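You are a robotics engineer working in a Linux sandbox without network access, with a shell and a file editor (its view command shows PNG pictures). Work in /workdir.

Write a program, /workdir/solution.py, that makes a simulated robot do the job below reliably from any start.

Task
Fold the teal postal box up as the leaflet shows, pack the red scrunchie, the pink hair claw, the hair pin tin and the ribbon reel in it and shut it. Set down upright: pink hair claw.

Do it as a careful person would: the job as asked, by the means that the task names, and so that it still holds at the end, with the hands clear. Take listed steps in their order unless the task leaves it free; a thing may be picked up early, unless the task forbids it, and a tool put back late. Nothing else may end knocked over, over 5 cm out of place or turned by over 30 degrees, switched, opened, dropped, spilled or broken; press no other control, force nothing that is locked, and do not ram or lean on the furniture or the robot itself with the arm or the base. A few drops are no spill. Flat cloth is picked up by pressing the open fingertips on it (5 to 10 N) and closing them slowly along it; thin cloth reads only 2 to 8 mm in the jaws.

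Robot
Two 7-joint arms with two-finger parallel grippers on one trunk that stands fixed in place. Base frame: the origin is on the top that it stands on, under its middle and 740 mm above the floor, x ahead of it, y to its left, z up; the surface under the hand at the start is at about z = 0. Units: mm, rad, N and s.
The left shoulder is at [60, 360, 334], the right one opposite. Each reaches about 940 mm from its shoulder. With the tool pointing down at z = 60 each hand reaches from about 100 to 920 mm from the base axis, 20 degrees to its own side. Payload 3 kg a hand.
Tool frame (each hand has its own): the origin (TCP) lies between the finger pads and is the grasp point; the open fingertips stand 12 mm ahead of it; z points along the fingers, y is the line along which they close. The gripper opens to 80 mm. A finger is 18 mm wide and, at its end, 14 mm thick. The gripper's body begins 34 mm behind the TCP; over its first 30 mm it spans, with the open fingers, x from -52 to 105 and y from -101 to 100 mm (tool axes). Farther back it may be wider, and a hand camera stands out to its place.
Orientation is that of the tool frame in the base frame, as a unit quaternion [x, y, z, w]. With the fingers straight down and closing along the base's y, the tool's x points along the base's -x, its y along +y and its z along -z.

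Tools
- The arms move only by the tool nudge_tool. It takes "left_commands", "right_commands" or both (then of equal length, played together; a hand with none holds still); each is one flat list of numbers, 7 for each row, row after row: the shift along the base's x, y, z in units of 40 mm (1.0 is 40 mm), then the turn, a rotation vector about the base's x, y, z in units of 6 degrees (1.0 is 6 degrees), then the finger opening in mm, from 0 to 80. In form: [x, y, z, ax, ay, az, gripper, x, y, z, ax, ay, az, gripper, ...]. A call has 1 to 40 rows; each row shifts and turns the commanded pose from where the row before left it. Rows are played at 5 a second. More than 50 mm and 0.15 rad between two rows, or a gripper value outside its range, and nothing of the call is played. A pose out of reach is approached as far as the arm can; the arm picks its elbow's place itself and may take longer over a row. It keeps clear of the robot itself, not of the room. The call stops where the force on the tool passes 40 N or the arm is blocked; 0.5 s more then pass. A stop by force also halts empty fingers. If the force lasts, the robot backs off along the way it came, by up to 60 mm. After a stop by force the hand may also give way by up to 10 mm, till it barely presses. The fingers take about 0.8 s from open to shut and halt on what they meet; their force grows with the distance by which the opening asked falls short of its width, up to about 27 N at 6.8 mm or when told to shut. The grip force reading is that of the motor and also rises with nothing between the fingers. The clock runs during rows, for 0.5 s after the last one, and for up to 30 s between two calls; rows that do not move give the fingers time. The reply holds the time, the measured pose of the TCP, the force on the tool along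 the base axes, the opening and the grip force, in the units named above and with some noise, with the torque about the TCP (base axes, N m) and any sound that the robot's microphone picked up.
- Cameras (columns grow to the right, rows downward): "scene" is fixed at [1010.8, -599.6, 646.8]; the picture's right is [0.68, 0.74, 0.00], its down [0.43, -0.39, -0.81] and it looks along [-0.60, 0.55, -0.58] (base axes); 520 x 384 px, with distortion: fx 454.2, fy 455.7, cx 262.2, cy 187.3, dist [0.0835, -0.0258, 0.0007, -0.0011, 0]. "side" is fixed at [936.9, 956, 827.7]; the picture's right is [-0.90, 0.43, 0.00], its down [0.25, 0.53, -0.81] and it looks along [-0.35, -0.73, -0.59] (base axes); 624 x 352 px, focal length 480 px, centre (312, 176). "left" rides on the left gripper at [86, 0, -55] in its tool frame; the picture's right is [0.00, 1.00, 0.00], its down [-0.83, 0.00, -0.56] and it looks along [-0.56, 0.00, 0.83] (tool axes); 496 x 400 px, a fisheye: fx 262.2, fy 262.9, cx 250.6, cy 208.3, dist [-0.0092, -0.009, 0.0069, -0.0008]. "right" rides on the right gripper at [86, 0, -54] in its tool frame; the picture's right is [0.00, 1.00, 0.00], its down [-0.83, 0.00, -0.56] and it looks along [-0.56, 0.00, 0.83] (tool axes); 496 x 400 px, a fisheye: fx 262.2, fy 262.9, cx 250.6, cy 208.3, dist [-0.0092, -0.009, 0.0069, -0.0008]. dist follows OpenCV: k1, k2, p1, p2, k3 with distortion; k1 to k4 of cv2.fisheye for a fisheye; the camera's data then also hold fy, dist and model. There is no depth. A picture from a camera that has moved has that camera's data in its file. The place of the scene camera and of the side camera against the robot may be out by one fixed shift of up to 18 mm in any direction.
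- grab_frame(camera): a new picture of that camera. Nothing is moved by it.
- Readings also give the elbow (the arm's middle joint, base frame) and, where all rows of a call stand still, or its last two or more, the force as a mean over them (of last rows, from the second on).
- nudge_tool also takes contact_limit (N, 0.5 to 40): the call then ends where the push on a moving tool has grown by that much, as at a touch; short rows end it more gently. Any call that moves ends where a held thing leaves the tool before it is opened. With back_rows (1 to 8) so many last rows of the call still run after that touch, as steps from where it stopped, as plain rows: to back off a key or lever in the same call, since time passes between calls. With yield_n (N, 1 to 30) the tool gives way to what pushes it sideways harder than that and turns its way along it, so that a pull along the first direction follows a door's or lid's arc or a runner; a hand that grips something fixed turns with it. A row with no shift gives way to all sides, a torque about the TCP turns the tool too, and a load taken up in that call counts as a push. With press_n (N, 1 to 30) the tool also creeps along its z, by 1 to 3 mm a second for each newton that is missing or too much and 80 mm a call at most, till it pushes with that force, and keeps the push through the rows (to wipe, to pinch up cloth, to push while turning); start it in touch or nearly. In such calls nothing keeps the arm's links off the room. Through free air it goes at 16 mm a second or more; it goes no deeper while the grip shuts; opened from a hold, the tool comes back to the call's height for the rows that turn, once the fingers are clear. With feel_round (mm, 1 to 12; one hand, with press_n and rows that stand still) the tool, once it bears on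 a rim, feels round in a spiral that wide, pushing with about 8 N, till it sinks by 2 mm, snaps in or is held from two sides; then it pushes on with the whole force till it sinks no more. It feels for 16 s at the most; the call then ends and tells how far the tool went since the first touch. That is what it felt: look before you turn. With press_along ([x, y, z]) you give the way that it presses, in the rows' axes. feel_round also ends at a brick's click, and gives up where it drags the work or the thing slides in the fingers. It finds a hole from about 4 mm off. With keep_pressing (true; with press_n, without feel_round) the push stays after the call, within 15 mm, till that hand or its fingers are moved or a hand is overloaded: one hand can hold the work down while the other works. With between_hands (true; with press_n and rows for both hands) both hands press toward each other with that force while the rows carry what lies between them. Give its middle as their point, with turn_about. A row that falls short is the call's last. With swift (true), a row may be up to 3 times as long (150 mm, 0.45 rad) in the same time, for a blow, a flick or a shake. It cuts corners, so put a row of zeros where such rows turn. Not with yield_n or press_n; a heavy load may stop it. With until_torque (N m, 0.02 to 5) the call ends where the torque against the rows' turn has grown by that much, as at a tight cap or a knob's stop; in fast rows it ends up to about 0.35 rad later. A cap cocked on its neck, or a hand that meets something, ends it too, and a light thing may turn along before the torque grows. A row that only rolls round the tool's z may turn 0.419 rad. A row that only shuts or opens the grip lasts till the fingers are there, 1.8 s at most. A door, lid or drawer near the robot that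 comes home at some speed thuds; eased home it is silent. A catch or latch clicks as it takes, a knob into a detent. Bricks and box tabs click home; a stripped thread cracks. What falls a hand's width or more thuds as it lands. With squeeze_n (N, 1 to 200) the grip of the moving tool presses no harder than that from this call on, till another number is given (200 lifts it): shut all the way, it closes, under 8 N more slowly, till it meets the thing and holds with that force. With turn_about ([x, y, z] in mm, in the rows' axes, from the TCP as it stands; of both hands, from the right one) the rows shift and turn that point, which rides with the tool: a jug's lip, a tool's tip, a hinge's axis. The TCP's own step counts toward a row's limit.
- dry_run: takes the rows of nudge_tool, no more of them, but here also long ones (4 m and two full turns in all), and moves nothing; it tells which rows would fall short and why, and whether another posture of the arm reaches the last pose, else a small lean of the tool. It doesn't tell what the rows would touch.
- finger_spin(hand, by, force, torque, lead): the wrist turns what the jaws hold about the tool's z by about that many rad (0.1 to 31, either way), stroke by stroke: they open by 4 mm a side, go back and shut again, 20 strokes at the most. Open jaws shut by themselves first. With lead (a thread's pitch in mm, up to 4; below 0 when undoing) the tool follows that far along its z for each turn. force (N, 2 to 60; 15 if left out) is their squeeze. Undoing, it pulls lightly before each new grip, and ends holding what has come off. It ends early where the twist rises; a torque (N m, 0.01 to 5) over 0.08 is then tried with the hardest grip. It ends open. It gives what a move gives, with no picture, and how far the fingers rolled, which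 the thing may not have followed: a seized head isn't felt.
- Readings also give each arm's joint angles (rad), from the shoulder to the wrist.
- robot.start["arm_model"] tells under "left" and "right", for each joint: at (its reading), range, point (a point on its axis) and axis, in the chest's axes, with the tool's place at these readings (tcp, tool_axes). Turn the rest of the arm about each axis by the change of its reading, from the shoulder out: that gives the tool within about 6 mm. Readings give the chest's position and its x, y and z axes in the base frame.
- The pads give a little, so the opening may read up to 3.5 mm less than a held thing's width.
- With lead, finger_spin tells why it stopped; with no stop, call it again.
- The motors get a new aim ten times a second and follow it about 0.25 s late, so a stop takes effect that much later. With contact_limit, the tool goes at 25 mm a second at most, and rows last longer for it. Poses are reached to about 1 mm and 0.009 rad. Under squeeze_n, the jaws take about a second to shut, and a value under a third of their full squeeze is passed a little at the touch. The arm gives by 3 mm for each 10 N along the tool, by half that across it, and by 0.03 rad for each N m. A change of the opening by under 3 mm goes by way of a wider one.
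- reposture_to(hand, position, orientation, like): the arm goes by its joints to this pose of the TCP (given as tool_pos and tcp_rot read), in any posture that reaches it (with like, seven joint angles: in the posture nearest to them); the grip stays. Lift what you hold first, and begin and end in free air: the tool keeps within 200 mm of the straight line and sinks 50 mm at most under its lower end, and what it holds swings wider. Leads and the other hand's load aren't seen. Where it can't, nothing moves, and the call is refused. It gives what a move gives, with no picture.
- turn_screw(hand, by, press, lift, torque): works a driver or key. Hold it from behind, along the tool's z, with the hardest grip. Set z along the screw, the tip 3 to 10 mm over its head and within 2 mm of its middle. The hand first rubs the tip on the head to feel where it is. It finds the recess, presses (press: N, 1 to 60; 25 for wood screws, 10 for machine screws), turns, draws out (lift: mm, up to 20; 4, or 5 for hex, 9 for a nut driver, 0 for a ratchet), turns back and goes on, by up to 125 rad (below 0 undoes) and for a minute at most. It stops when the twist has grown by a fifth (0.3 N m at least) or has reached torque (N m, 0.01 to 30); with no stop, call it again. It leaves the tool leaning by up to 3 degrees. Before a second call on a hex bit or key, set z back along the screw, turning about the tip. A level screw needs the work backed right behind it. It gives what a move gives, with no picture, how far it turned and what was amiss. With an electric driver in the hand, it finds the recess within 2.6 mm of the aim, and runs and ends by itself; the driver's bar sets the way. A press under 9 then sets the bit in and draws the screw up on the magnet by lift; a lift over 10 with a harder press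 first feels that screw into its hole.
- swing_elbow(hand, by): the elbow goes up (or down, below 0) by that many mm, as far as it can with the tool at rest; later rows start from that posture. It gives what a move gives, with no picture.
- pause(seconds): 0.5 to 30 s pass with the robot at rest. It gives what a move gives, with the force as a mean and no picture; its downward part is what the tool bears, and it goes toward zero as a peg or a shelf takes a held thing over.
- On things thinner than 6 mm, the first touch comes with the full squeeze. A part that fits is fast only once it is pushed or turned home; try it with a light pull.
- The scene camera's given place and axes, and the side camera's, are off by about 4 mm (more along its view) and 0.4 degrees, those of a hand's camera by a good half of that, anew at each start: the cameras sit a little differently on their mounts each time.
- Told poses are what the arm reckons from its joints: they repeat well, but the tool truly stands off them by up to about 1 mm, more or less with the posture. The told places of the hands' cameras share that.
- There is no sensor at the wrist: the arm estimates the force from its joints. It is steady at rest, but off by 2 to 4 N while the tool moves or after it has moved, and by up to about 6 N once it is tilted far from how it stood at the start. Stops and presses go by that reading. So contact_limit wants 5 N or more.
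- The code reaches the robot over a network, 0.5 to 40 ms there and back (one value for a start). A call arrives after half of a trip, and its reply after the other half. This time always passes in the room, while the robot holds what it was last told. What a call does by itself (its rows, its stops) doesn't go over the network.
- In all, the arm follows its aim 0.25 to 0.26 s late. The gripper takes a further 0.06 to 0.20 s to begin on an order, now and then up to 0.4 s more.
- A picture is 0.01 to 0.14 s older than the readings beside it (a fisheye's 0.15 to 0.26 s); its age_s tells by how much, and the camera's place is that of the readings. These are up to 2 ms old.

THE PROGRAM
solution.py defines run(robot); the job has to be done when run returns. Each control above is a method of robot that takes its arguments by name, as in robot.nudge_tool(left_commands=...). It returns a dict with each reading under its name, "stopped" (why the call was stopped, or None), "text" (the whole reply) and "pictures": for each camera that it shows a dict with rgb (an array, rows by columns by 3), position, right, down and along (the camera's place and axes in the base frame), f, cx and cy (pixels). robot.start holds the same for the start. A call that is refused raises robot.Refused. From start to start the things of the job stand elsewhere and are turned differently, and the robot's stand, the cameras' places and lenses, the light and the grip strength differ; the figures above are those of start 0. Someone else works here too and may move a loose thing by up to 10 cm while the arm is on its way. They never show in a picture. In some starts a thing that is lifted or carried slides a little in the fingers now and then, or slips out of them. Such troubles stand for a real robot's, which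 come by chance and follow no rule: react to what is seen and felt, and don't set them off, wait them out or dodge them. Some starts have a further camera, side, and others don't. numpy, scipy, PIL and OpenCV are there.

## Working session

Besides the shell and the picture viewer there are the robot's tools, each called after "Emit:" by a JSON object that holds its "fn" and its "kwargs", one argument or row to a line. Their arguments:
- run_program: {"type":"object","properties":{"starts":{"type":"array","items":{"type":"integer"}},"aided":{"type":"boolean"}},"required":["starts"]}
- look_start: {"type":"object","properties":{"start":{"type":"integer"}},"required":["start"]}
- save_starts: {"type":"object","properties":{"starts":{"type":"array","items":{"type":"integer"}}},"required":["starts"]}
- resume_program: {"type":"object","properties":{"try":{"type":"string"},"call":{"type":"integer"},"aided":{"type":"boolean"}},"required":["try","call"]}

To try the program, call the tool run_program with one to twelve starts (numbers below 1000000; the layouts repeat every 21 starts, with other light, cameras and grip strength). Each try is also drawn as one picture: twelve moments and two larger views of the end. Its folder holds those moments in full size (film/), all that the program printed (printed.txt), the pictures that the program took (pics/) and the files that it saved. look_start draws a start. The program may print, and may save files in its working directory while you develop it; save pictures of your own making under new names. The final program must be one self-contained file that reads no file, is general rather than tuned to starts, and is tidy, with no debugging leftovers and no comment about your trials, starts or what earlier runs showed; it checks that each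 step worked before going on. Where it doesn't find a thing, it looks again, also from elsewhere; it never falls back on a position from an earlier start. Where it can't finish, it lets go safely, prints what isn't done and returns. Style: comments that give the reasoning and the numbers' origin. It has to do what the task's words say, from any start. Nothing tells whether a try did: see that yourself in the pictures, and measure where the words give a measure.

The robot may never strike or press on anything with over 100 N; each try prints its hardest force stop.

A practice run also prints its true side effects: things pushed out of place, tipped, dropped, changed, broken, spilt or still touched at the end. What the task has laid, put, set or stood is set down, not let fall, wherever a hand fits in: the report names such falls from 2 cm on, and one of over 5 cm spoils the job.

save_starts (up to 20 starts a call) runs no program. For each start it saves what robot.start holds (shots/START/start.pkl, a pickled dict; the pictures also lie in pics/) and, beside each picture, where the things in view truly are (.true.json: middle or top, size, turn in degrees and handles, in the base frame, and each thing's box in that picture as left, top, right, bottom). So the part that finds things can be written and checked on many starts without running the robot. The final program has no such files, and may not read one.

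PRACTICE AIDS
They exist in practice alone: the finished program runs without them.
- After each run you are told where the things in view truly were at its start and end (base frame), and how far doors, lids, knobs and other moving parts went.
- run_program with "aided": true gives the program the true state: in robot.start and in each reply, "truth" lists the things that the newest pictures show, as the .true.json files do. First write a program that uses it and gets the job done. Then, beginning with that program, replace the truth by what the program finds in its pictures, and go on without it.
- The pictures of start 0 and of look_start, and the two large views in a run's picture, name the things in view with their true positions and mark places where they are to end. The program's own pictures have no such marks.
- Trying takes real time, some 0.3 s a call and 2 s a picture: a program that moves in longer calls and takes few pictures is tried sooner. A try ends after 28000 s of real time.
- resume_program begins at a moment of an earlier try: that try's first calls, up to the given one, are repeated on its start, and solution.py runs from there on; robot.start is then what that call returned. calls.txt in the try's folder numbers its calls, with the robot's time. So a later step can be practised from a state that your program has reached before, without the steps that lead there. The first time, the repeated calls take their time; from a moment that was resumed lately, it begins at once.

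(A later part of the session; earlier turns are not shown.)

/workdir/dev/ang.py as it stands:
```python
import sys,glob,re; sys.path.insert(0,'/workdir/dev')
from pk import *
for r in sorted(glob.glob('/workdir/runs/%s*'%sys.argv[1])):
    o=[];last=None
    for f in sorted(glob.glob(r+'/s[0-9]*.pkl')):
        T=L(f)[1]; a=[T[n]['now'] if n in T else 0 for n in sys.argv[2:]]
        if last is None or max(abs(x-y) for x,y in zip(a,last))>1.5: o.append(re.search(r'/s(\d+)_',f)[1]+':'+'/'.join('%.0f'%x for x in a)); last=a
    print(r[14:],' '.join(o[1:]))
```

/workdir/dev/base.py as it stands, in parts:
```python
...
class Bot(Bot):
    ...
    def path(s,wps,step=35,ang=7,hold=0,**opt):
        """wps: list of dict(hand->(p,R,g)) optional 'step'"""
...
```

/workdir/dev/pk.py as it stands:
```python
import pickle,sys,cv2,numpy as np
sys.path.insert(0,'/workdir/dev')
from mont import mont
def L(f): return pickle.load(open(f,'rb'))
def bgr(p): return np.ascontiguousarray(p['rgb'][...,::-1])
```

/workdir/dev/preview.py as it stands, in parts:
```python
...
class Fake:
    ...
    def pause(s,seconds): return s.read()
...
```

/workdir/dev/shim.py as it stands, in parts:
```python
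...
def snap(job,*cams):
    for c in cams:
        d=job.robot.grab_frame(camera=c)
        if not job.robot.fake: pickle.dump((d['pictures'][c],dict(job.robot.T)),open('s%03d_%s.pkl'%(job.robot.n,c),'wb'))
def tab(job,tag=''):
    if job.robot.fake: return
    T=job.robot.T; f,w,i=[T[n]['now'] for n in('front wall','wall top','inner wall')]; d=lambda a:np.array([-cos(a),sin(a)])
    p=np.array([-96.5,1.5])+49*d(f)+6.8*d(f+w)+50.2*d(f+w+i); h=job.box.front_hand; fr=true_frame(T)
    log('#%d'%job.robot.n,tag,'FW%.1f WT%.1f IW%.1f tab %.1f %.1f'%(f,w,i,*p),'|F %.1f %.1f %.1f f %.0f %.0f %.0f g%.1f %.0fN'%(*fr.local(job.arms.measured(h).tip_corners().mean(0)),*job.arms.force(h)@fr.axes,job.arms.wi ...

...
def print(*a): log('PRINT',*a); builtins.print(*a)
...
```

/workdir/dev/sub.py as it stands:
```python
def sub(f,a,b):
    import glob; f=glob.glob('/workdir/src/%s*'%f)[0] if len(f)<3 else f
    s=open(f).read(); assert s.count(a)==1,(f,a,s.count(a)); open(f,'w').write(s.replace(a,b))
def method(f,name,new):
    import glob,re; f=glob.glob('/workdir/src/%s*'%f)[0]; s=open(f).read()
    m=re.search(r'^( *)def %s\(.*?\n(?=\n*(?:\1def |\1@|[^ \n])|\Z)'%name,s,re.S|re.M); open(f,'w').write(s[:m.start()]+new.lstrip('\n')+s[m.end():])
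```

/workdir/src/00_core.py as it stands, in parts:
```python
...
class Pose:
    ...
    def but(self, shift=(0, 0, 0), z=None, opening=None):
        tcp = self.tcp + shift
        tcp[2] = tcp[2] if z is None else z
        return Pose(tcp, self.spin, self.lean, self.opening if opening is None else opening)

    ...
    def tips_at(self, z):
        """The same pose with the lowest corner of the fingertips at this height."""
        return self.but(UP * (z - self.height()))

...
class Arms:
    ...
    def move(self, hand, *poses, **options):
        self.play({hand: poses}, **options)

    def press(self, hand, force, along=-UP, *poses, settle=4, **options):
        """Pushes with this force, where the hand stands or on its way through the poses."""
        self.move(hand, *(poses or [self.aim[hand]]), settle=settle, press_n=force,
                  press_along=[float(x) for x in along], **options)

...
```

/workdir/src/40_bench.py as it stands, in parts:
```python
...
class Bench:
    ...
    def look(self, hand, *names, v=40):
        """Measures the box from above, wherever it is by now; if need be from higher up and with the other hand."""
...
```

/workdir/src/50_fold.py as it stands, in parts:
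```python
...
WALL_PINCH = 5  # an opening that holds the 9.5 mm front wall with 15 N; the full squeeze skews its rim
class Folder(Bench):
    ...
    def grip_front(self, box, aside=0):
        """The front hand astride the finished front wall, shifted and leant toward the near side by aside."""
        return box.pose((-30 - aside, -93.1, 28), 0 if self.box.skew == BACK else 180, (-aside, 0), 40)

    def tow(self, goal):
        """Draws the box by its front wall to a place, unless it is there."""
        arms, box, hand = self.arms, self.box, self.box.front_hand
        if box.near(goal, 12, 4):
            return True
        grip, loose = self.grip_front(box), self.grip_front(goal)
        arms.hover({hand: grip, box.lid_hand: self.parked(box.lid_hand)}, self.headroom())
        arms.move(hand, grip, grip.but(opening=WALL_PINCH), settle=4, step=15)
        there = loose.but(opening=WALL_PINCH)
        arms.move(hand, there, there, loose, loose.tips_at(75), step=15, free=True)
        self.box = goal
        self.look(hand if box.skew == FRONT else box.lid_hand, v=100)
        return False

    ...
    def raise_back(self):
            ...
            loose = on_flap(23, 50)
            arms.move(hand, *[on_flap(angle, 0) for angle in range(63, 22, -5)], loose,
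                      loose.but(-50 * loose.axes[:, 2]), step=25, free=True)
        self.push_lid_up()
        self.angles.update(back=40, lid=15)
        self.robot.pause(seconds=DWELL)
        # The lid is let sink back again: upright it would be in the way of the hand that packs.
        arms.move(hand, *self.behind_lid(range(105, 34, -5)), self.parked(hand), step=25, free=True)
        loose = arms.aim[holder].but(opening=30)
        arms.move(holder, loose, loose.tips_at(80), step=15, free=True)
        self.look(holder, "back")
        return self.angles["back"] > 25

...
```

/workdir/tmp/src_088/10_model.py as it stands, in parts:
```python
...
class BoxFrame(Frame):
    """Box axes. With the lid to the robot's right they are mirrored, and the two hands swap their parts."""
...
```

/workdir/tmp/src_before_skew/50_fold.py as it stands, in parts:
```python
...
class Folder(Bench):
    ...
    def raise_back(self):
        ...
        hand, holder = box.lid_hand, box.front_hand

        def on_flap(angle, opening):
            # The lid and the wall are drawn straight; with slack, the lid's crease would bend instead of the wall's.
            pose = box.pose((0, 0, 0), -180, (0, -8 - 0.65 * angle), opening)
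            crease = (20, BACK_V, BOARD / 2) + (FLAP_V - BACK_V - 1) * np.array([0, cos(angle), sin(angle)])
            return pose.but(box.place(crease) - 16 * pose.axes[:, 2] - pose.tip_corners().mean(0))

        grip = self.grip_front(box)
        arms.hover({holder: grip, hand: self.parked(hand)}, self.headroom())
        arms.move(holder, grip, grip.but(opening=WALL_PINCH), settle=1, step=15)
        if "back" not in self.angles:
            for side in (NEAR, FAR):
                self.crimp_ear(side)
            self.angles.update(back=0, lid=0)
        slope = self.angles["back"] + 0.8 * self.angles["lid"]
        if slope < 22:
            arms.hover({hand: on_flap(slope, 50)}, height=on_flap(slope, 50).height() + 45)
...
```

```bash
cd /workdir && cat runs/094_start45/log.txt | cut -c1-170; python3 dev/ang.py 093 'wall top' 'inner wall' 2>&1 | tail -20; python3 - <<'E'
import json,glob
f=sorted(glob.glob('shots/0/pics/*.true.json'))[0]
for t in json.load(open(f)) if isinstance(json.load(open(f)),list) else json.load(open(f)).values():
    print(str(t)[:400])
E
```

```text
#2 (-221, 1.5, 0, 0) FW0.5 WT5.2 IW18.9 tab -197.9 23.5 |F 48.3 -220.3 1.3 f 2 0 1 g0.0 19N
#3 (-211.5, 3, 0, 0) FW-0.1 WT5.4 IW22.2 tab -196.8 25.2 |F 47.5 -212.0 4.5 f 1 -7 4 g0.0 19N
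#4 (-206.5, 14, 0, 0) FW0.2 WT9.8 IW29.4 tab -191.0 34.7 |F 47.6 -206.4 14.0 f 3 -4 2 g0.0 19N
#5 (-198.5, 32, 0, 0) FW6.1 WT11.4 IW31.8 tab -184.4 46.8 |F 46.7 -197.5 31.7 f 1 -3 1 g0.0 19N
#6 (-180, 50, 0, 0) FW13.6 WT16.5 IW41.6 tab -165.8 64.1 |F 46.7 -179.0 49.5 f 1 -4 2 g0.0 19N
#7 (-160, 60, 0, 0) FW22.1 WT19.2 IW51.7 tab -144.4 74.6 |F 46.4 -158.8 60.5 f 0 -4 1 g0.0 19N
#8 (-135, 66, 0, 20) FW35.6 WT21.7 IW68.0 tab -111.0 76.7 |F 46.7 -143.6 65.9 f -0 -3 2 g19.4 0N
#9 (-122, 67, 5, 35) FW46.7 WT20.3 IW70.5 tab -95.8 77.3 |F 46.2 -138.0 66.4 f -2 -1 4 g34.8 0N
#10 (-110, 68, 10, 50) FW57.7 WT19.4 IW69.1 tab -82.5 77.5 |F 46.3 -132.9 64.5 f -2 -2 2 g49.6 0N
#11 (-88, 67, 20, 60) FW78.6 WT16.1 IW60.0 tab -60.2 77.8 |F 46.9 -114.0 58.2 f 0 1 4 g59.7 0N
#12 (-70, 68, 25, 52) FW90.9 WT14.6 IW53.3 tab -47.1 75.2 |F 48.4 -92.4 57.6 f 1 -0 1 g51.3 0N
#13 (-52, 68, 28, 56) FW90.9 WT15.8 IW59.7 tab -45.0 68.8 |F 48.4 -75.6 56.0 f 1 1 3 g56.0 0N
#14 (-55, 65, 27, 54) FW87.2 WT17.0 IW65.8 tab -47.8 65.8 |F 47.8 -77.3 54.3 f 2 3 4 g54.5 1N
#20 (-54.5, 58, 22, 50) FW87.8 WT18.3 IW73.8 tab -46.3 57.1 |F 47.9 -76.2 49.2 f 3 2 5 g50.5 1N
#21 (-56, 46, 15, 46.5) FW90.4 WT19.0 IW87.0 tab -45.7 42.7 |F 48.3 -76.3 40.8 f 1 2 4 g46.7 0N
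#22 (-58, 35, 5, 42.5) FW90.0 WT18.6 IW102.1 tab -51.2 31.3 |F 48.4 -77.5 34.7 f 1 1 2 g42.9 1N
#23 (-63, 24, 0, 37) FW89.6 WT17.5 IW118.0 tab -59.4 21.4 |F 48.2 -79.4 25.8 f 1 0 3 g37.1 0N
  STOP 29 stopped in row 4 (right hand): the held thing left the tool
#31 (-71, 16, 0, 29) FW90.4 WT21.5 IW126.0 tab -66.9 14.3 |F 48.7 -82.6 18.7 f 2 1 7 g29.9 2N
#32 (-79, 14, 0, 21) FW90.4 WT30.3 IW125.4 tab -72.3 10.5 |F 48.7 -85.4 16.8 f 4 5 7 g24.1 10N
#33 (-85.9, 12, 0, 0) FW90.5 WT40.8 IW124.1 tab -78.9 7.0 |F 48.6 -88.7 15.8 f 1 -11 13 g17.7 19N
#34 (-89.10000000000001, 12, 3.5, 0) FW90.6 WT50.1 IW123.6 tab -85.7 4.9 |F 48.9 -91.0 14.9 f 3 -9 12 g11.6 20N
#35 (-89.10000000000001, 12, 7, 0) FW90.5 WT52.0 IW122.5 tab -86.3 4.6 |F 48.9 -90.9 14.8 f 2 -7 11 g11.6 21N
#36 (-89.10000000000001, 12, -1.0, 0) FW90.6 WT57.5 IW121.7 tab -90.0 3.9 |F 48.7 -92.9 13.9 f 4 -11 10 g9.0 24N
#37 (-89.10000000000001, 12, -2, 0) FW90.6 WT58.4 IW120.9 tab -90.1 3.8 |F 48.4 -93.1 13.8 f 4 -11 9 g9.0 25N
#38 (-93.45, 12, 0, 0) FW90.5 WT58.6 IW120.8 tab -90.1 3.8 |F 48.5 -92.7 13.8 f 7 1 6 g9.0 24N
#42 rock FW90.2 WT67.9 IW112.0 tab -90.1 2.8 |F 51.9 -92.8 8.5 f -1 -5 29 g9.3 9N
#43 rock FW90.2 WT76.4 IW103.9 tab -90.2 1.9 |F 53.1 -92.9 7.6 f 1 -5 28 g9.3 9N
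  TXT 44 heard: click, click
#44 rock FW90.1 WT80.9 IW99.5 tab -90.1 1.4 |F 53.3 -92.9 7.1 f 1 -5 31 g9.3 9N
#47 rock FW90.6 WT87.3 IW93.1 tab -90.1 0.6 |F 52.7 -91.9 5.9 f 2 -4 30 g16.5 0N
#50 end FW89.4 WT85.8 IW93.4 tab -89.0 0.9 |F 48.4 -92.3 70.5 f 2 1 0 g30.4 0N
093_start43 140:12/11 180:89/90
093_start44 157:12/12 196:89/90 441:88/92
093_start45 140:5/19 175:84/95 313:81/98
093_start50 133:6/15 166:85/94 270:82/97 275:80/99
093_start6 190:15/8 229:90/89
093_start61 146:15/12 180:91/88 286:89/90
0.0
[{'name': 'teal postal box', 'centre': [460.0, 44.0, 2.0], 'size': [183.0, 193.0, 3.0], 'yaw': -23.0, 'tilt': 0, 'foot_top_z': [0.0, 3.0], 'box': [204, 8, 388, 174]}, {'name': 'red scrunchie', 'centre': [477.0, -258.0, 14.0], 'corners': [[451.0, -245.0, 13.0], [460.0, -280.0, 13.0], [502.0, -271.0, 14.0], [490.0, -233.0, 13.0]], 'top_z': 26.0, 'own_corners': [[499.0, -275.0, 14.0], [497.0, -239.0,
```

```bash
cd /workdir && cat dev/state; grep -n "" runs/093_start50/log.txt | cut -c1-120 | sed -n 1,60p; sed -n 262,284p runs/093_start50/calls.txt | cut -c1-150
```

```text
#!/usr/bin/env python3
# state RUN CALL: lines that restore the job as at the first picture after that call (else the last before)
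import sys,glob,re; sys.path.insert(0,'/workdir/dev')
from pk import *
F=sorted(glob.glob('/workdir/runs/%s*/s[0-9]*t.pkl'%sys.argv[1])); f=([x for x in F if int(re.search(r'/s(\d+)_',x)[1])>int(sys.argv[2])] or F[-1:])[0]
for h in('left','right'): print("    job.mounts[%r][:]=%s"%(h,L([x for x in F if h in x][-1])[2].round(3).tolist()))
_,_,_,b,A=L(f)[:5]; print("    job.box=BoxFrame(%s,%.2f); job.angles=%s; box=job.box; F,K=box.front_hand,box.lid_hand"%(b[0].round(2).tolist(),b[1],{k:round(float(v),1) for k,v in A.items()}))
1:  cal [536.4  65.8   0. ] 311.8 0.99 0.99 0.98 0.98 [ 1.4 -0.6 -3.9 -0.   0.2 -0.3] [ 1.  -0.4 -1.7  0.   0.1  0. ]
2:#13 t22 look:bring_blank 1.00 box 558 125 -42.3 err 0.8 1.4 -0.1  
3:  cal [556.7 125.8   0. ] 317.6 1.00 0.99 0.96 0.95 1.00 1.00 [ 1.1  1.8 -2.1  0.   0.1 -0.1] [ 1.6  1.7 -0.6  0.2  0.
4:#27 t52 glance:raise_side 0.99 box 558 125 -42.3 err 0.5 1.9 -0.0 side 2/0 
5:#44 t77 glance:raise_side 0.97 box 556 128 -42.6 err -1.4 2.0 0.1 side 36/36 
6:#51 t101 look:raise_side 0.98 box 557 127 -42.7 err 0.3 1.9 -0.0 side 84/83 
7:#55 t110 glance:raise_side 0.93 box 555 124 -42.9 err 1.1 -1.5 -0.3 side 1/-0 
8:#72 t135 glance:raise_side 0.99 box 558 127 -43.3 err 0.5 -0.8 -0.1 side 33/29 
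9:#79 t158 look:raise_side 0.99 box 557 128 -43.6 err 0.2 -0.5 -0.0 side 82/82 
10:#82 t163 glance:fold_ears 0.85 box 558 128 -43.9 err 1.0 1.2 -0.3  
11:#95 t203 look:fold_ears 0.97 box 560 131 -43.8 err 0.1 3.2 0.1 ear 84/79 ear 84/79 
12:#98 t209 glance:fold_ears 0.88 box 556 127 -44.2 err 0.1 -1.9 -0.3  
13:#113 t268 look:fold_ears 0.97 box 557 130 -43.9 err -0.2 0.8 -0.2 ear 91/86 ear 88/87 
14:#116 t275 glance:roll_front 0.90 box 557 132 -43.4 err -2.3 2.0 0.4  
15:#133 t300 glance:roll_front 0.93 box 560 132 -43.2 err -0.2 0.2 0.3 inner 12/15 
16:  TXT 155 heard: click, click
17:#166 t363 look:tow 0.80 box 462 14 -41.1 err 0.5 0.3 0.2  
18:#170 t371 glance:fold_wing 0.89 box 461 15 -41.6 err -1.2 0.3 -0.3 wing 1/0 
19:#187 t395 glance:fold_over 0.92 box 465 15 -41.8 err -1.0 -0.2 -0.5 wing 29/28 
20:#196 t422 look:fold_wing 0.84 box 464 16 -41.3 err -0.0 1.1 0.8 wing 94/94 
21:#200 t428 glance:fold_wing 0.93 box 464 17 -41.4 err -1.1 1.8 0.2 wing 0/0 
22:#217 t452 glance:fold_over 0.94 box 464 18 -41.3 err -1.1 2.7 0.4 wing 31/31 
23:#226 t478 look:fold_wing 0.73 box 462 15 -40.6 err -0.4 -1.4 1.1 wing 96/94 
24:#229 t485 glance:fold_flap 0.84 box 463 16 -41.7 err -0.2 0.1 0.0 flap 2/0 
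25:#241 t502 glance:fold_over 0.84 box 464 16 -41.7 err 0.6 0.1 -0.1 flap 22/20 
26:#250 t529 look:fold_flap 0.87 box 460 15 -41.9 err -0.8 -3.9 -0.2 flap 76/80 
27:#270 t615 look:raise_back 0.85 box 461 14 -41.9 err -0.5 0.4 0.3 back 36/41 
28:#275 t629 look:tow 0.82 box 524 37 -7.5 err 0.3 -2.2 0.7  
29:#277 t631 look:pack 0.84 box 523 38 -7.8 err -0.7 -0.6 0.5 back 32/39 
30:  elbow 281 right [ 0.2 -0.   0.8] [ 0.5 -0.   0.6  0. ] 1.5s
31:#282 t639 ribbon reel [-236.3  -96.8] moved 4 err [0.2 2.4] z 15.0 tilt 0 
32:#286 t640 ribbon reel [-236.2  -96.7] moved 0 err [0.3 2.5] z 15.0 tilt 0 
33:  STOP 292 stopped in row 16 (right hand): the force on the tool changed by as much as was asked; the commanded pose 
34:PRINT carrying the ribbon reel: stopped in row 16 (right hand): the force on the tool changed by as much as was asked
35:#296 t658 ribbon reel [33.7 35.4] moved 2 err [-0.4  1.8] z 14.0 tilt 0 
36:#298 t661 look:pack 0.89 box 524 38 -8.4 err -0.1 -0.5 -0.2 back 36/39 
37:#302 t668 hair pin tin [-285.3 -165.6] moved 5 err [-0.4  2.2] z 14.0 tilt 0 
38:#306 t669 hair pin tin [-286.1 -165.9] moved 1 err [-1.2  2. ] z 14.0 tilt 0 
39:#316 t686 hair pin tin [-36.8  36.2] moved 1 err [-0.2  1.5] z 13.0 tilt 0 
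40:#318 t689 look:pack 0.86 box 524 38 -8.3 err -0.4 -0.6 -0.2 back 36/39 
41:#322 t695 red scrunchie [-164.  -153.7] moved 3 err [0.4 0.9] z 14.0 tilt None 
42:#326 t697 red scrunchie [-164.5 -152.7] moved 1 err [0.1 1.9] z 14.0 tilt None 
43:#336 t715 red scrunchie [ 36.9 -34.9] moved 1 err [-0.7  1.4] z 12.0 tilt None 
44:#338 t718 look:pack 0.84 box 525 38 -8.3 err 0.6 -0.5 -0.2 back 35/39 
45:#342 t725 pink hair claw [-215.3 -220.3] moved 5 err [-0.1  1.5] z 19.0 tilt 0 9
46:#346 t727 pink hair claw [-214.4 -219.7] moved 1 err [1.  1.9] z 19.0 tilt 0 4
47:#356 t743 pink hair claw [-36.5 -36.5] moved 1 err [0.5 1.4] z 18.0 tilt 0 1
48:#358 t747 look:count_goods 0.90 box 525 39 -8.4 err 0.1 -0.0 -0.3 back 36/39 
49:  elbow 373 right [-0.7 -0.3  0.9] [-0.1 -0.2  0.3  0.1] 1.7s
50:  lid search 90.0
51:#376 t799 look:is_shut 0.62 box 525 42 -8.7 err 0.3 1.1 0.0  
52:  lid search 86.0
53:#377 t799 end real 859 box 525 41 -8.7 LS90 RS90 LFE90 RFE90 LBE92 RBE93 FW90 WT80 IW99 BW88 LID94 LW94 RW94 FL86 |F 
262 581.6 s pause
263 585.0 s nudge_tool
264 589.5 s nudge_tool
265 595.4 s nudge_tool
266 605.9 s pause
267 610.8 s nudge_tool
268 612.7 s nudge_tool
269 615.2 s nudge_tool
270 615.2 s grab_frame
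271 617.5 s nudge_tool
272 622.9 s nudge_tool
273 626.4 s nudge_tool
274 629.3 s nudge_tool
275 629.3 s grab_frame
276 630.9 s nudge_tool
277 630.9 s grab_frame
278 634.2 s nudge_tool
279 634.2 s dry_run
280 637.6 s nudge_tool
281 639.1 s reposture_to
282 639.1 s grab_frame
283 639.1 s dry_run
284 639.1 s dry_run
```

```bash
cd /workdir && python3 - <<'E'
import sys; sys.path.insert(0,'dev')
from sub import *
sub('50','''    def tow(self, goal):''','''    def release_front(self):
        """Lets the front wall go. A pinch works its rim up by a millimetre, so the palm presses that home again."""
        arms, hand = self.arms, self.box.front_hand
        loose = arms.aim[hand].but(opening=18)
        if not loose.lean.any():
            arms.move(hand, loose, loose, loose.tips_at(10), step=10)
            arms.press(hand, 25, settle=10)
        arms.move(hand, loose, loose.but(opening=30), loose.but(opening=30).tips_at(80), step=15, free=True)

    def tow(self, goal):''')
sub('50','''        grip, loose = self.grip_front(box), self.grip_front(goal)
''','''        grip = self.grip_front(box)
''')
sub('50','''        there = loose.but(opening=WALL_PINCH)
        arms.move(hand, there, there, loose, loose.tips_at(75), step=15, free=True)
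        self.box = goal
''','''        arms.move(hand, self.grip_front(goal).but(opening=WALL_PINCH), step=15, settle=1)
        self.box = goal
        self.release_front()
''')
sub('50','''        loose = arms.aim[holder].but(opening=30)
        arms.move(holder, loose, loose.tips_at(80), step=15, free=True)
        self.look(holder, "back")''','''        self.release_front()
        self.look(holder, "back")''')
E
(python3 dev/state 093_start50 270; cat <<'E'
    job.robot.strict=False; snap(job,'scene'); tab(job,'start')
    for nm in('move','press'):
        def w(*x,_f=getattr(a,nm),_n=nm,**k): _f(*x,**k); snap(job,'scene'); tab(job,_n)
        setattr(a,nm,w)
    job.tow(BoxFrame((524,37),-7.5)); tab(job,'end'); job.robot.pause(seconds=30); snap(job,'scene'); tab(job,'later')
E
) > tmp/b3; sh dev/mk < tmp/b3
```

```text
(no output)
```

Emit:
{"fn": "resume_program", "kwargs": {
  "try": "093_start50",
  "call": 270,
  "aided": true
}}

```text
start 50: the program crashed; ended at 615 s after 1 calls; force stops 0; side effects: none; picture: runs/095_start50/film.png
truly, at the start (base frame, mm): teal postal box middle [536.0, 65.0, 2.0], turned -48.0 degrees; red scrunchie middle [340.0, -91.0, 14.0], its own corners [[344.0, -119.0, 14.0], [368.0, -91.0, 13.0], [336.0, -62.0, 13.0], [312.0, -87.0, 14.0]], 70% lying open; teal postal box inside top [537.0, 66.0, 3.0], turned -48.0 degrees; pink hair claw middle [282.0, -149.0, 19.0], turned 45.0 degrees; hair pin tin middle [218.0, -86.0, 14.0], turned 45.0 degrees; ribbon reel middle [276.0, -28.0, 15.0], turned 45.0 degrees; teal postal box back wall middle [626.0, 146.0, 2.0], turned to -0.0 degrees (shut 90.0, open 0.0); teal postal box lid middle [713.0, 223.0, 2.0], turned to 0.0 degrees (shut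 90.0, open 0.0); teal postal box left back ear middle [549.0, 232.0, 2.0], turned to 0.0 degrees (shut 90.0, open 0.0); teal postal box left lid wing middle [645.0, 305.0, 2.0], turned to 0.0 degrees (shut 90.0, open 0.0); teal postal box right lid wing middle [786.0, 146.0, 2.0], turned to 0.0 degrees (shut 90.0, open 0.0); teal postal box right back ear middle [703.0, 59.0, 2.0], turned to 0.0 degrees (shut 90.0, open 0.0); teal postal box lid flap middle [796.0, 297.0, 2.0], turned to 0.0 degrees (shut 90.0, open 0.0); teal postal box left side middle [459.0, 152.0, 2.0], turned to 0.0 degrees (shut 90.0, open 0.0); teal postal box right side middle [613.0, -22.0, 2.0], turned to -0.0 degrees (shut 90.0, open 0.0); teal postal box right front ear middle [522.0, -103.0, 2.0], turned to -0.0 degrees (shut 90.0, open 0.0)
truly, at the end (base frame, mm): teal postal box middle [461.0, 13.0, 2.0], turned -42.0 degrees; red scrunchie middle [340.0, -91.0, 14.0], its own corners [[344.0, -119.0, 14.0], [368.0, -91.0, 13.0], [336.0, -62.0, 13.0], [312.0, -87.0, 14.0]], 70% lying open; teal postal box inside top [462.0, 14.0, 3.0], turned -42.0 degrees; pink hair claw middle [282.0, -149.0, 19.0], turned 45.0 degrees; hair pin tin middle [218.0, -86.0, 14.0], turned 45.0 degrees; ribbon reel middle [276.0, -28.0, 15.0], turned 45.0 degrees; teal postal box lid flap middle [619.0, 188.0, 190.0], turned to 80.7 degrees (shut 90.0, open 0.0); teal postal box left lid wing middle [517.0, 203.0, 119.0], turned to 93.5 degrees (shut 90.0, open 0.0); teal postal box right lid wing middle [644.0, 88.0, 119.0], turned to 94.3 degrees (shut 90.0, open 0.0); teal postal box lid middle [589.0, 155.0, 105.0], turned to 9.9 degrees (shut 90.0, open 0.0); teal postal box left back ear middle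 [474.0, 124.0, 27.0], turned to 94.0 degrees (shut 90.0, open 0.0); teal postal box wall top middle [398.0, -56.0, 51.0], turned to 82.0 degrees (shut 90.0, open 0.0); teal postal box right back ear middle [570.0, 38.0, 26.0], turned to 93.2 degrees (shut 90.0, open 0.0); teal postal box left side middle [393.0, 75.0, 26.0], turned to 88.9 degrees (shut 90.0, open 0.0); teal postal box back wall middle [538.0, 99.0, 18.0], turned to 40.9 degrees (shut 90.0, open 0.0); teal postal box right side middle [529.0, -48.0, 26.0], turned to 90.4 degrees (shut 90.0, open 0.0)
truly, parts that move: teal postal box back wall turns from 90 (shut) to 0 (open) degrees: -0 at the start, -2 to 40.9 on the way, 40.9 at the end; teal postal box lid turns from 90 (shut) to 0 (open) degrees: 0 at the start, -0.9 to 24.6 on the way, 9.9 at the end; teal postal box left back ear turns from 90 (shut) to 0 (open) degrees: 0 at the start, -8.2 to 162.8 on the way, 94 at the end; teal postal box left lid wing turns from 90 (shut) to 0 (open) degrees: 0 at the start, 0 to 156.9 on the way, 93.5 at the end; teal postal box right lid wing turns from 90 (shut) to 0 (open) degrees: 0 at the start, 0 to 158.2 on the way, 94.3 at the end; teal postal box right back ear turns from 90 (shut) to 0 (open) degrees: 0 at the start, -12.3 to 162.6 on the way, 93.2 at the end; teal postal box lid flap turns from 90 (shut) to 0 (open) degrees: 0 at the start, 0 to 135.8 on the way, 80.7 at the end; teal postal box left side turns from 90 (shut) to 0 (open) degrees: 0 at the start, 0 to 138.9 on the way, 88.9 at the end
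Traceback (most recent call last):
  File "solution.py", line 1705, in run
    job.robot.strict=False; snap(job,'scene'); tab(job,'start')
                                               ~~~^^^^^^^^^^^^^
  File "solution.py", line 1652, in tab
    T=job.robot.T; f,w,i=[T[n]['now'] for n in('front wall','wall top','inner wall')]; d=lambda a:np.array([-cos(a),sin(a)])
                          ~^^^
KeyError: 'front wall'
```

```bash
cd /workdir && cut -c1-150 runs/095*/log.txt
```

```text
cut: 'runs/095*/log.txt': No such file or directory
```

```bash
cd /workdir && sed -i "s/f,w,i=\[T\[n\]\['now'\] for n/f,w,i=[T.get(n,{}).get('now',90) for n/" dev/shim.py; sh dev/mk < tmp/b3
```

```text
(no output)
```

Emit:
{"fn": "resume_program", "kwargs": {
  "try": "093_start50",
  "call": 270,
  "aided": true
}}

```text
start 50: the program ran to its end; ended at 646 s after 3 calls; force stops 0; side effects: none; picture: runs/096_start50/film.png
truly, at the start (base frame, mm): teal postal box middle [536.0, 65.0, 2.0], turned -48.0 degrees; red scrunchie middle [340.0, -91.0, 14.0], its own corners [[344.0, -119.0, 14.0], [368.0, -91.0, 13.0], [336.0, -62.0, 13.0], [312.0, -87.0, 14.0]], 70% lying open; teal postal box inside top [537.0, 66.0, 3.0], turned -48.0 degrees; pink hair claw middle [282.0, -149.0, 19.0], turned 45.0 degrees; hair pin tin middle [218.0, -86.0, 14.0], turned 45.0 degrees; ribbon reel middle [276.0, -28.0, 15.0], turned 45.0 degrees; teal postal box back wall middle [626.0, 146.0, 2.0], turned to -0.0 degrees (shut 90.0, open 0.0); teal postal box lid middle [713.0, 223.0, 2.0], turned to 0.0 degrees (shut 90.0, open 0.0); teal postal box left back ear middle [549.0, 232.0, 2.0], turned to 0.0 degrees (shut 90.0, open 0.0); teal postal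 box left lid wing middle [645.0, 305.0, 2.0], turned to 0.0 degrees (shut 90.0, open 0.0); teal postal box right lid wing middle [786.0, 146.0, 2.0], turned to 0.0 degrees (shut 90.0, open 0.0); teal postal box right back ear middle [703.0, 59.0, 2.0], turned to 0.0 degrees (shut 90.0, open 0.0); teal postal box lid flap middle [796.0, 297.0, 2.0], turned to 0.0 degrees (shut 90.0, open 0.0); teal postal box left side middle [459.0, 152.0, 2.0], turned to 0.0 degrees (shut 90.0, open 0.0); teal postal box right side middle [613.0, -22.0, 2.0], turned to -0.0 degrees (shut 90.0, open 0.0); teal postal box right front ear middle [522.0, -103.0, 2.0], turned to -0.0 degrees (shut 90.0, open 0.0)
truly, at the end (base frame, mm): teal postal box middle [461.0, 13.0, 2.0], turned -42.0 degrees; red scrunchie middle [340.0, -91.0, 14.0], its own corners [[344.0, -119.0, 14.0], [368.0, -91.0, 13.0], [336.0, -62.0, 13.0], [312.0, -87.0, 14.0]], 70% lying open; teal postal box inside top [462.0, 14.0, 3.0], turned -42.0 degrees; pink hair claw middle [282.0, -149.0, 19.0], turned 45.0 degrees; hair pin tin middle [218.0, -86.0, 14.0], turned 45.0 degrees; ribbon reel middle [276.0, -28.0, 15.0], turned 45.0 degrees; teal postal box lid flap middle [619.0, 188.0, 190.0], turned to 80.7 degrees (shut 90.0, open 0.0); teal postal box left lid wing middle [517.0, 203.0, 119.0], turned to 93.5 degrees (shut 90.0, open 0.0); teal postal box right lid wing middle [644.0, 88.0, 119.0], turned to 94.3 degrees (shut 90.0, open 0.0); teal postal box lid middle [589.0, 155.0, 105.0], turned to 9.9 degrees (shut 90.0, open 0.0); teal postal box left back ear middle [474.0, 124.0, 27.0], turned to 94.0 degrees (shut 90.0, open 0.0); teal postal box wall top middle [398.0, -56.0, 51.0], turned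 to 82.0 degrees (shut 90.0, open 0.0); teal postal box right back ear middle [570.0, 38.0, 26.0], turned to 93.2 degrees (shut 90.0, open 0.0); teal postal box left side middle [393.0, 75.0, 26.0], turned to 88.9 degrees (shut 90.0, open 0.0); teal postal box back wall middle [538.0, 99.0, 18.0], turned to 40.9 degrees (shut 90.0, open 0.0); teal postal box right side middle [529.0, -48.0, 26.0], turned to 90.4 degrees (shut 90.0, open 0.0)
truly, parts that move: teal postal box back wall turns from 90 (shut) to 0 (open) degrees: -0 at the start, -0 to 40.9 on the way, 40.9 at the end; teal postal box lid turns from 90 (shut) to 0 (open) degrees: 0 at the start, 0 to 9.9 on the way, 9.9 at the end; teal postal box left back ear turns from 90 (shut) to 0 (open) degrees: 0 at the start, 0 to 94 on the way, 94 at the end; teal postal box left lid wing turns from 90 (shut) to 0 (open) degrees: 0 at the start, 0 to 93.5 on the way, 93.5 at the end; teal postal box right lid wing turns from 90 (shut) to 0 (open) degrees: 0 at the start, 0 to 94.3 on the way, 94.3 at the end; teal postal box right back ear turns from 90 (shut) to 0 (open) degrees: 0 at the start, 0 to 93.2 on the way, 93.2 at the end; teal postal box lid flap turns from 90 (shut) to 0 (open) degrees: 0 at the start, 0 to 80.7 on the way, 80.7 at the end; teal postal box left side turns from 90 (shut) to 0 (open) degrees: 0 at the start, 0 to 88.9 on the way, 88.9 at the end
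```

```bash
cd /workdir && cut -c1-150 runs/096*/log.txt
```

```text
#1 start FW90.0 WT82.0 IW90.0 tab -82.8 1.7 |F -1.8 41.3 251.6 f -1 1 -0 g79.9 0N
#1 end FW90.0 WT82.0 IW90.0 tab -82.8 1.7 |F -1.8 41.3 251.6 f -1 1 -0 g79.9 0N
#3 later FW90.0 WT82.0 IW90.0 tab -82.8 1.7 |F -1.8 41.3 251.6 f -1 1 -0 g79.9 0N
```

```bash
cd /workdir && (python3 dev/state 093_start50 269; tail -n +4 tmp/b3) > tmp/b4; sh dev/mk < tmp/b4
```

```text
(no output)
```

Emit:
{"fn": "resume_program", "kwargs": {
  "try": "093_start50",
  "call": 270,
  "aided": true
}}

```text
start 50: the program ran to its end; ended at 665 s after 17 calls; force stops 0; side effects: none; picture: runs/097_start50/film.png
truly, at the start (base frame, mm): teal postal box middle [536.0, 65.0, 2.0], turned -48.0 degrees; red scrunchie middle [340.0, -91.0, 14.0], its own corners [[344.0, -119.0, 14.0], [368.0, -91.0, 13.0], [336.0, -62.0, 13.0], [312.0, -87.0, 14.0]], 70% lying open; teal postal box inside top [537.0, 66.0, 3.0], turned -48.0 degrees; pink hair claw middle [282.0, -149.0, 19.0], turned 45.0 degrees; hair pin tin middle [218.0, -86.0, 14.0], turned 45.0 degrees; ribbon reel middle [276.0, -28.0, 15.0], turned 45.0 degrees; teal postal box back wall middle [626.0, 146.0, 2.0], turned to -0.0 degrees (shut 90.0, open 0.0); teal postal box lid middle [713.0, 223.0, 2.0], turned to 0.0 degrees (shut 90.0, open 0.0); teal postal box left back ear middle [549.0, 232.0, 2.0], turned to 0.0 degrees (shut 90.0, open 0.0); teal postal box left lid wing middle [645.0, 305.0, 2.0], turned to 0.0 degrees (shut 90.0, open 0.0); teal postal box right lid wing middle [786.0, 146.0, 2.0], turned to 0.0 degrees (shut 90.0, open 0.0); teal postal box right back ear middle [703.0, 59.0, 2.0], turned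 to 0.0 degrees (shut 90.0, open 0.0); teal postal box lid flap middle [796.0, 297.0, 2.0], turned to 0.0 degrees (shut 90.0, open 0.0); teal postal box left side middle [459.0, 152.0, 2.0], turned to 0.0 degrees (shut 90.0, open 0.0); teal postal box right side middle [613.0, -22.0, 2.0], turned to -0.0 degrees (shut 90.0, open 0.0); teal postal box right front ear middle [522.0, -103.0, 2.0], turned to -0.0 degrees (shut 90.0, open 0.0)
truly, at the end (base frame, mm): teal postal box middle [524.0, 36.0, 2.0], turned -8.0 degrees; red scrunchie middle [340.0, -91.0, 14.0], its own corners [[344.0, -119.0, 14.0], [368.0, -91.0, 13.0], [336.0, -62.0, 13.0], [312.0, -87.0, 14.0]], 70% lying open; teal postal box inside top [524.0, 38.0, 3.0], turned -8.0 degrees; pink hair claw middle [282.0, -149.0, 19.0], turned 45.0 degrees; hair pin tin middle [218.0, -86.0, 14.0], turned 45.0 degrees; ribbon reel middle [276.0, -28.0, 15.0], turned 45.0 degrees; teal postal box lid flap middle [556.0, 277.0, 185.0], turned to 80.7 degrees (shut 90.0, open 0.0); teal postal box left lid wing middle [463.0, 229.0, 116.0], turned to 93.5 degrees (shut 90.0, open 0.0); teal postal box lid middle [550.0, 230.0, 101.0], turned to 9.3 degrees (shut 90.0, open 0.0); teal postal box right lid wing middle [633.0, 206.0, 116.0], turned to 94.2 degrees (shut 90.0, open 0.0); teal postal box left back ear middle [472.0, 135.0, 26.0], turned to 93.9 degrees (shut 90.0, open 0.0); teal postal box back wall middle [539.0, 151.0, 17.0], turned to 39.2 degrees (shut 90.0, open 0.0); teal postal box right back ear middle [599.0, 119.0, 26.0], turned to 93.1 degrees (shut 90.0, open 0.0); teal postal box left side middle [433.0, 48.0, 26.0], turned to 89.2 degrees (shut 90.0, open 0.0); teal postal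 box right side middle [614.0, 24.0, 26.0], turned to 90.4 degrees (shut 90.0, open 0.0); teal postal box wall top middle [512.0, -57.0, 51.0], turned to 86.5 degrees (shut 90.0, open 0.0)
truly, parts that move: teal postal box back wall turns from 90 (shut) to 0 (open) degrees: -0 at the start, -0 to 40.9 on the way, 39.2 at the end; teal postal box lid turns from 90 (shut) to 0 (open) degrees: 0 at the start, 0 to 9.9 on the way, 9.3 at the end; teal postal box left back ear turns from 90 (shut) to 0 (open) degrees: 0 at the start, 0 to 94 on the way, 93.9 at the end; teal postal box left lid wing turns from 90 (shut) to 0 (open) degrees: 0 at the start, 0 to 93.5 on the way, 93.5 at the end; teal postal box right lid wing turns from 90 (shut) to 0 (open) degrees: 0 at the start, 0 to 94.3 on the way, 94.2 at the end; teal postal box right back ear turns from 90 (shut) to 0 (open) degrees: 0 at the start, 0 to 93.2 on the way, 93.1 at the end; teal postal box lid flap turns from 90 (shut) to 0 (open) degrees: 0 at the start, 0 to 80.7 on the way, 80.7 at the end; teal postal box left side turns from 90 (shut) to 0 (open) degrees: 0 at the start, 0 to 89.2 on the way, 89.2 at the end
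```

```bash
cd /workdir && cut -c1-150 runs/097*/log.txt
```

```text
#1 start FW90.0 WT82.0 IW90.0 tab -82.8 1.7 |F -1.8 41.3 251.6 f -1 1 -0 g79.9 0N
#4 move FW89.6 WT81.8 IW98.6 tab -90.1 1.3 |F -31.1 -93.0 27.6 f -1 -1 -1 g9.4 23N
#6 move FW89.6 WT81.5 IW98.9 tab -90.1 1.4 |F -30.3 -93.2 27.6 f 0 1 -1 g9.4 23N
#8 move FW89.5 WT80.3 IW98.7 tab -88.9 1.5 |F -30.6 -92.8 9.6 f 0 0 -1 g18.4 0N
#10 move FW90.5 WT88.0 IW92.5 tab -90.2 0.5 |F -29.4 -91.2 6.2 f -5 -2 25 g18.4 0N
#11 press FW90.5 WT88.0 IW92.5 tab -90.2 0.5 |F -29.4 -91.2 6.2 f -5 -2 25 g18.4 0N
#13 move FW89.4 WT86.5 IW92.6 tab -88.9 0.8 |F -30.7 -94.1 69.8 f -0 1 -2 g30.2 0N
#15 t634 look:tow 0.85 box 524 34 -7.4 err 0.0 -2.2 0.3  
#15 end FW89.4 WT86.5 IW92.6 tab -88.9 0.8 |F -0.5 101.1 250.8 f -1 -0 -2 g79.6 0N
#17 later FW89.4 WT86.5 IW92.6 tab -88.9 0.8 |F -0.5 101.1 250.8 f -1 -0 -2 g79.6 0N
```

```bash
cd /workdir && sh dev/mk < tmp/body
```

```text
(no output)
```

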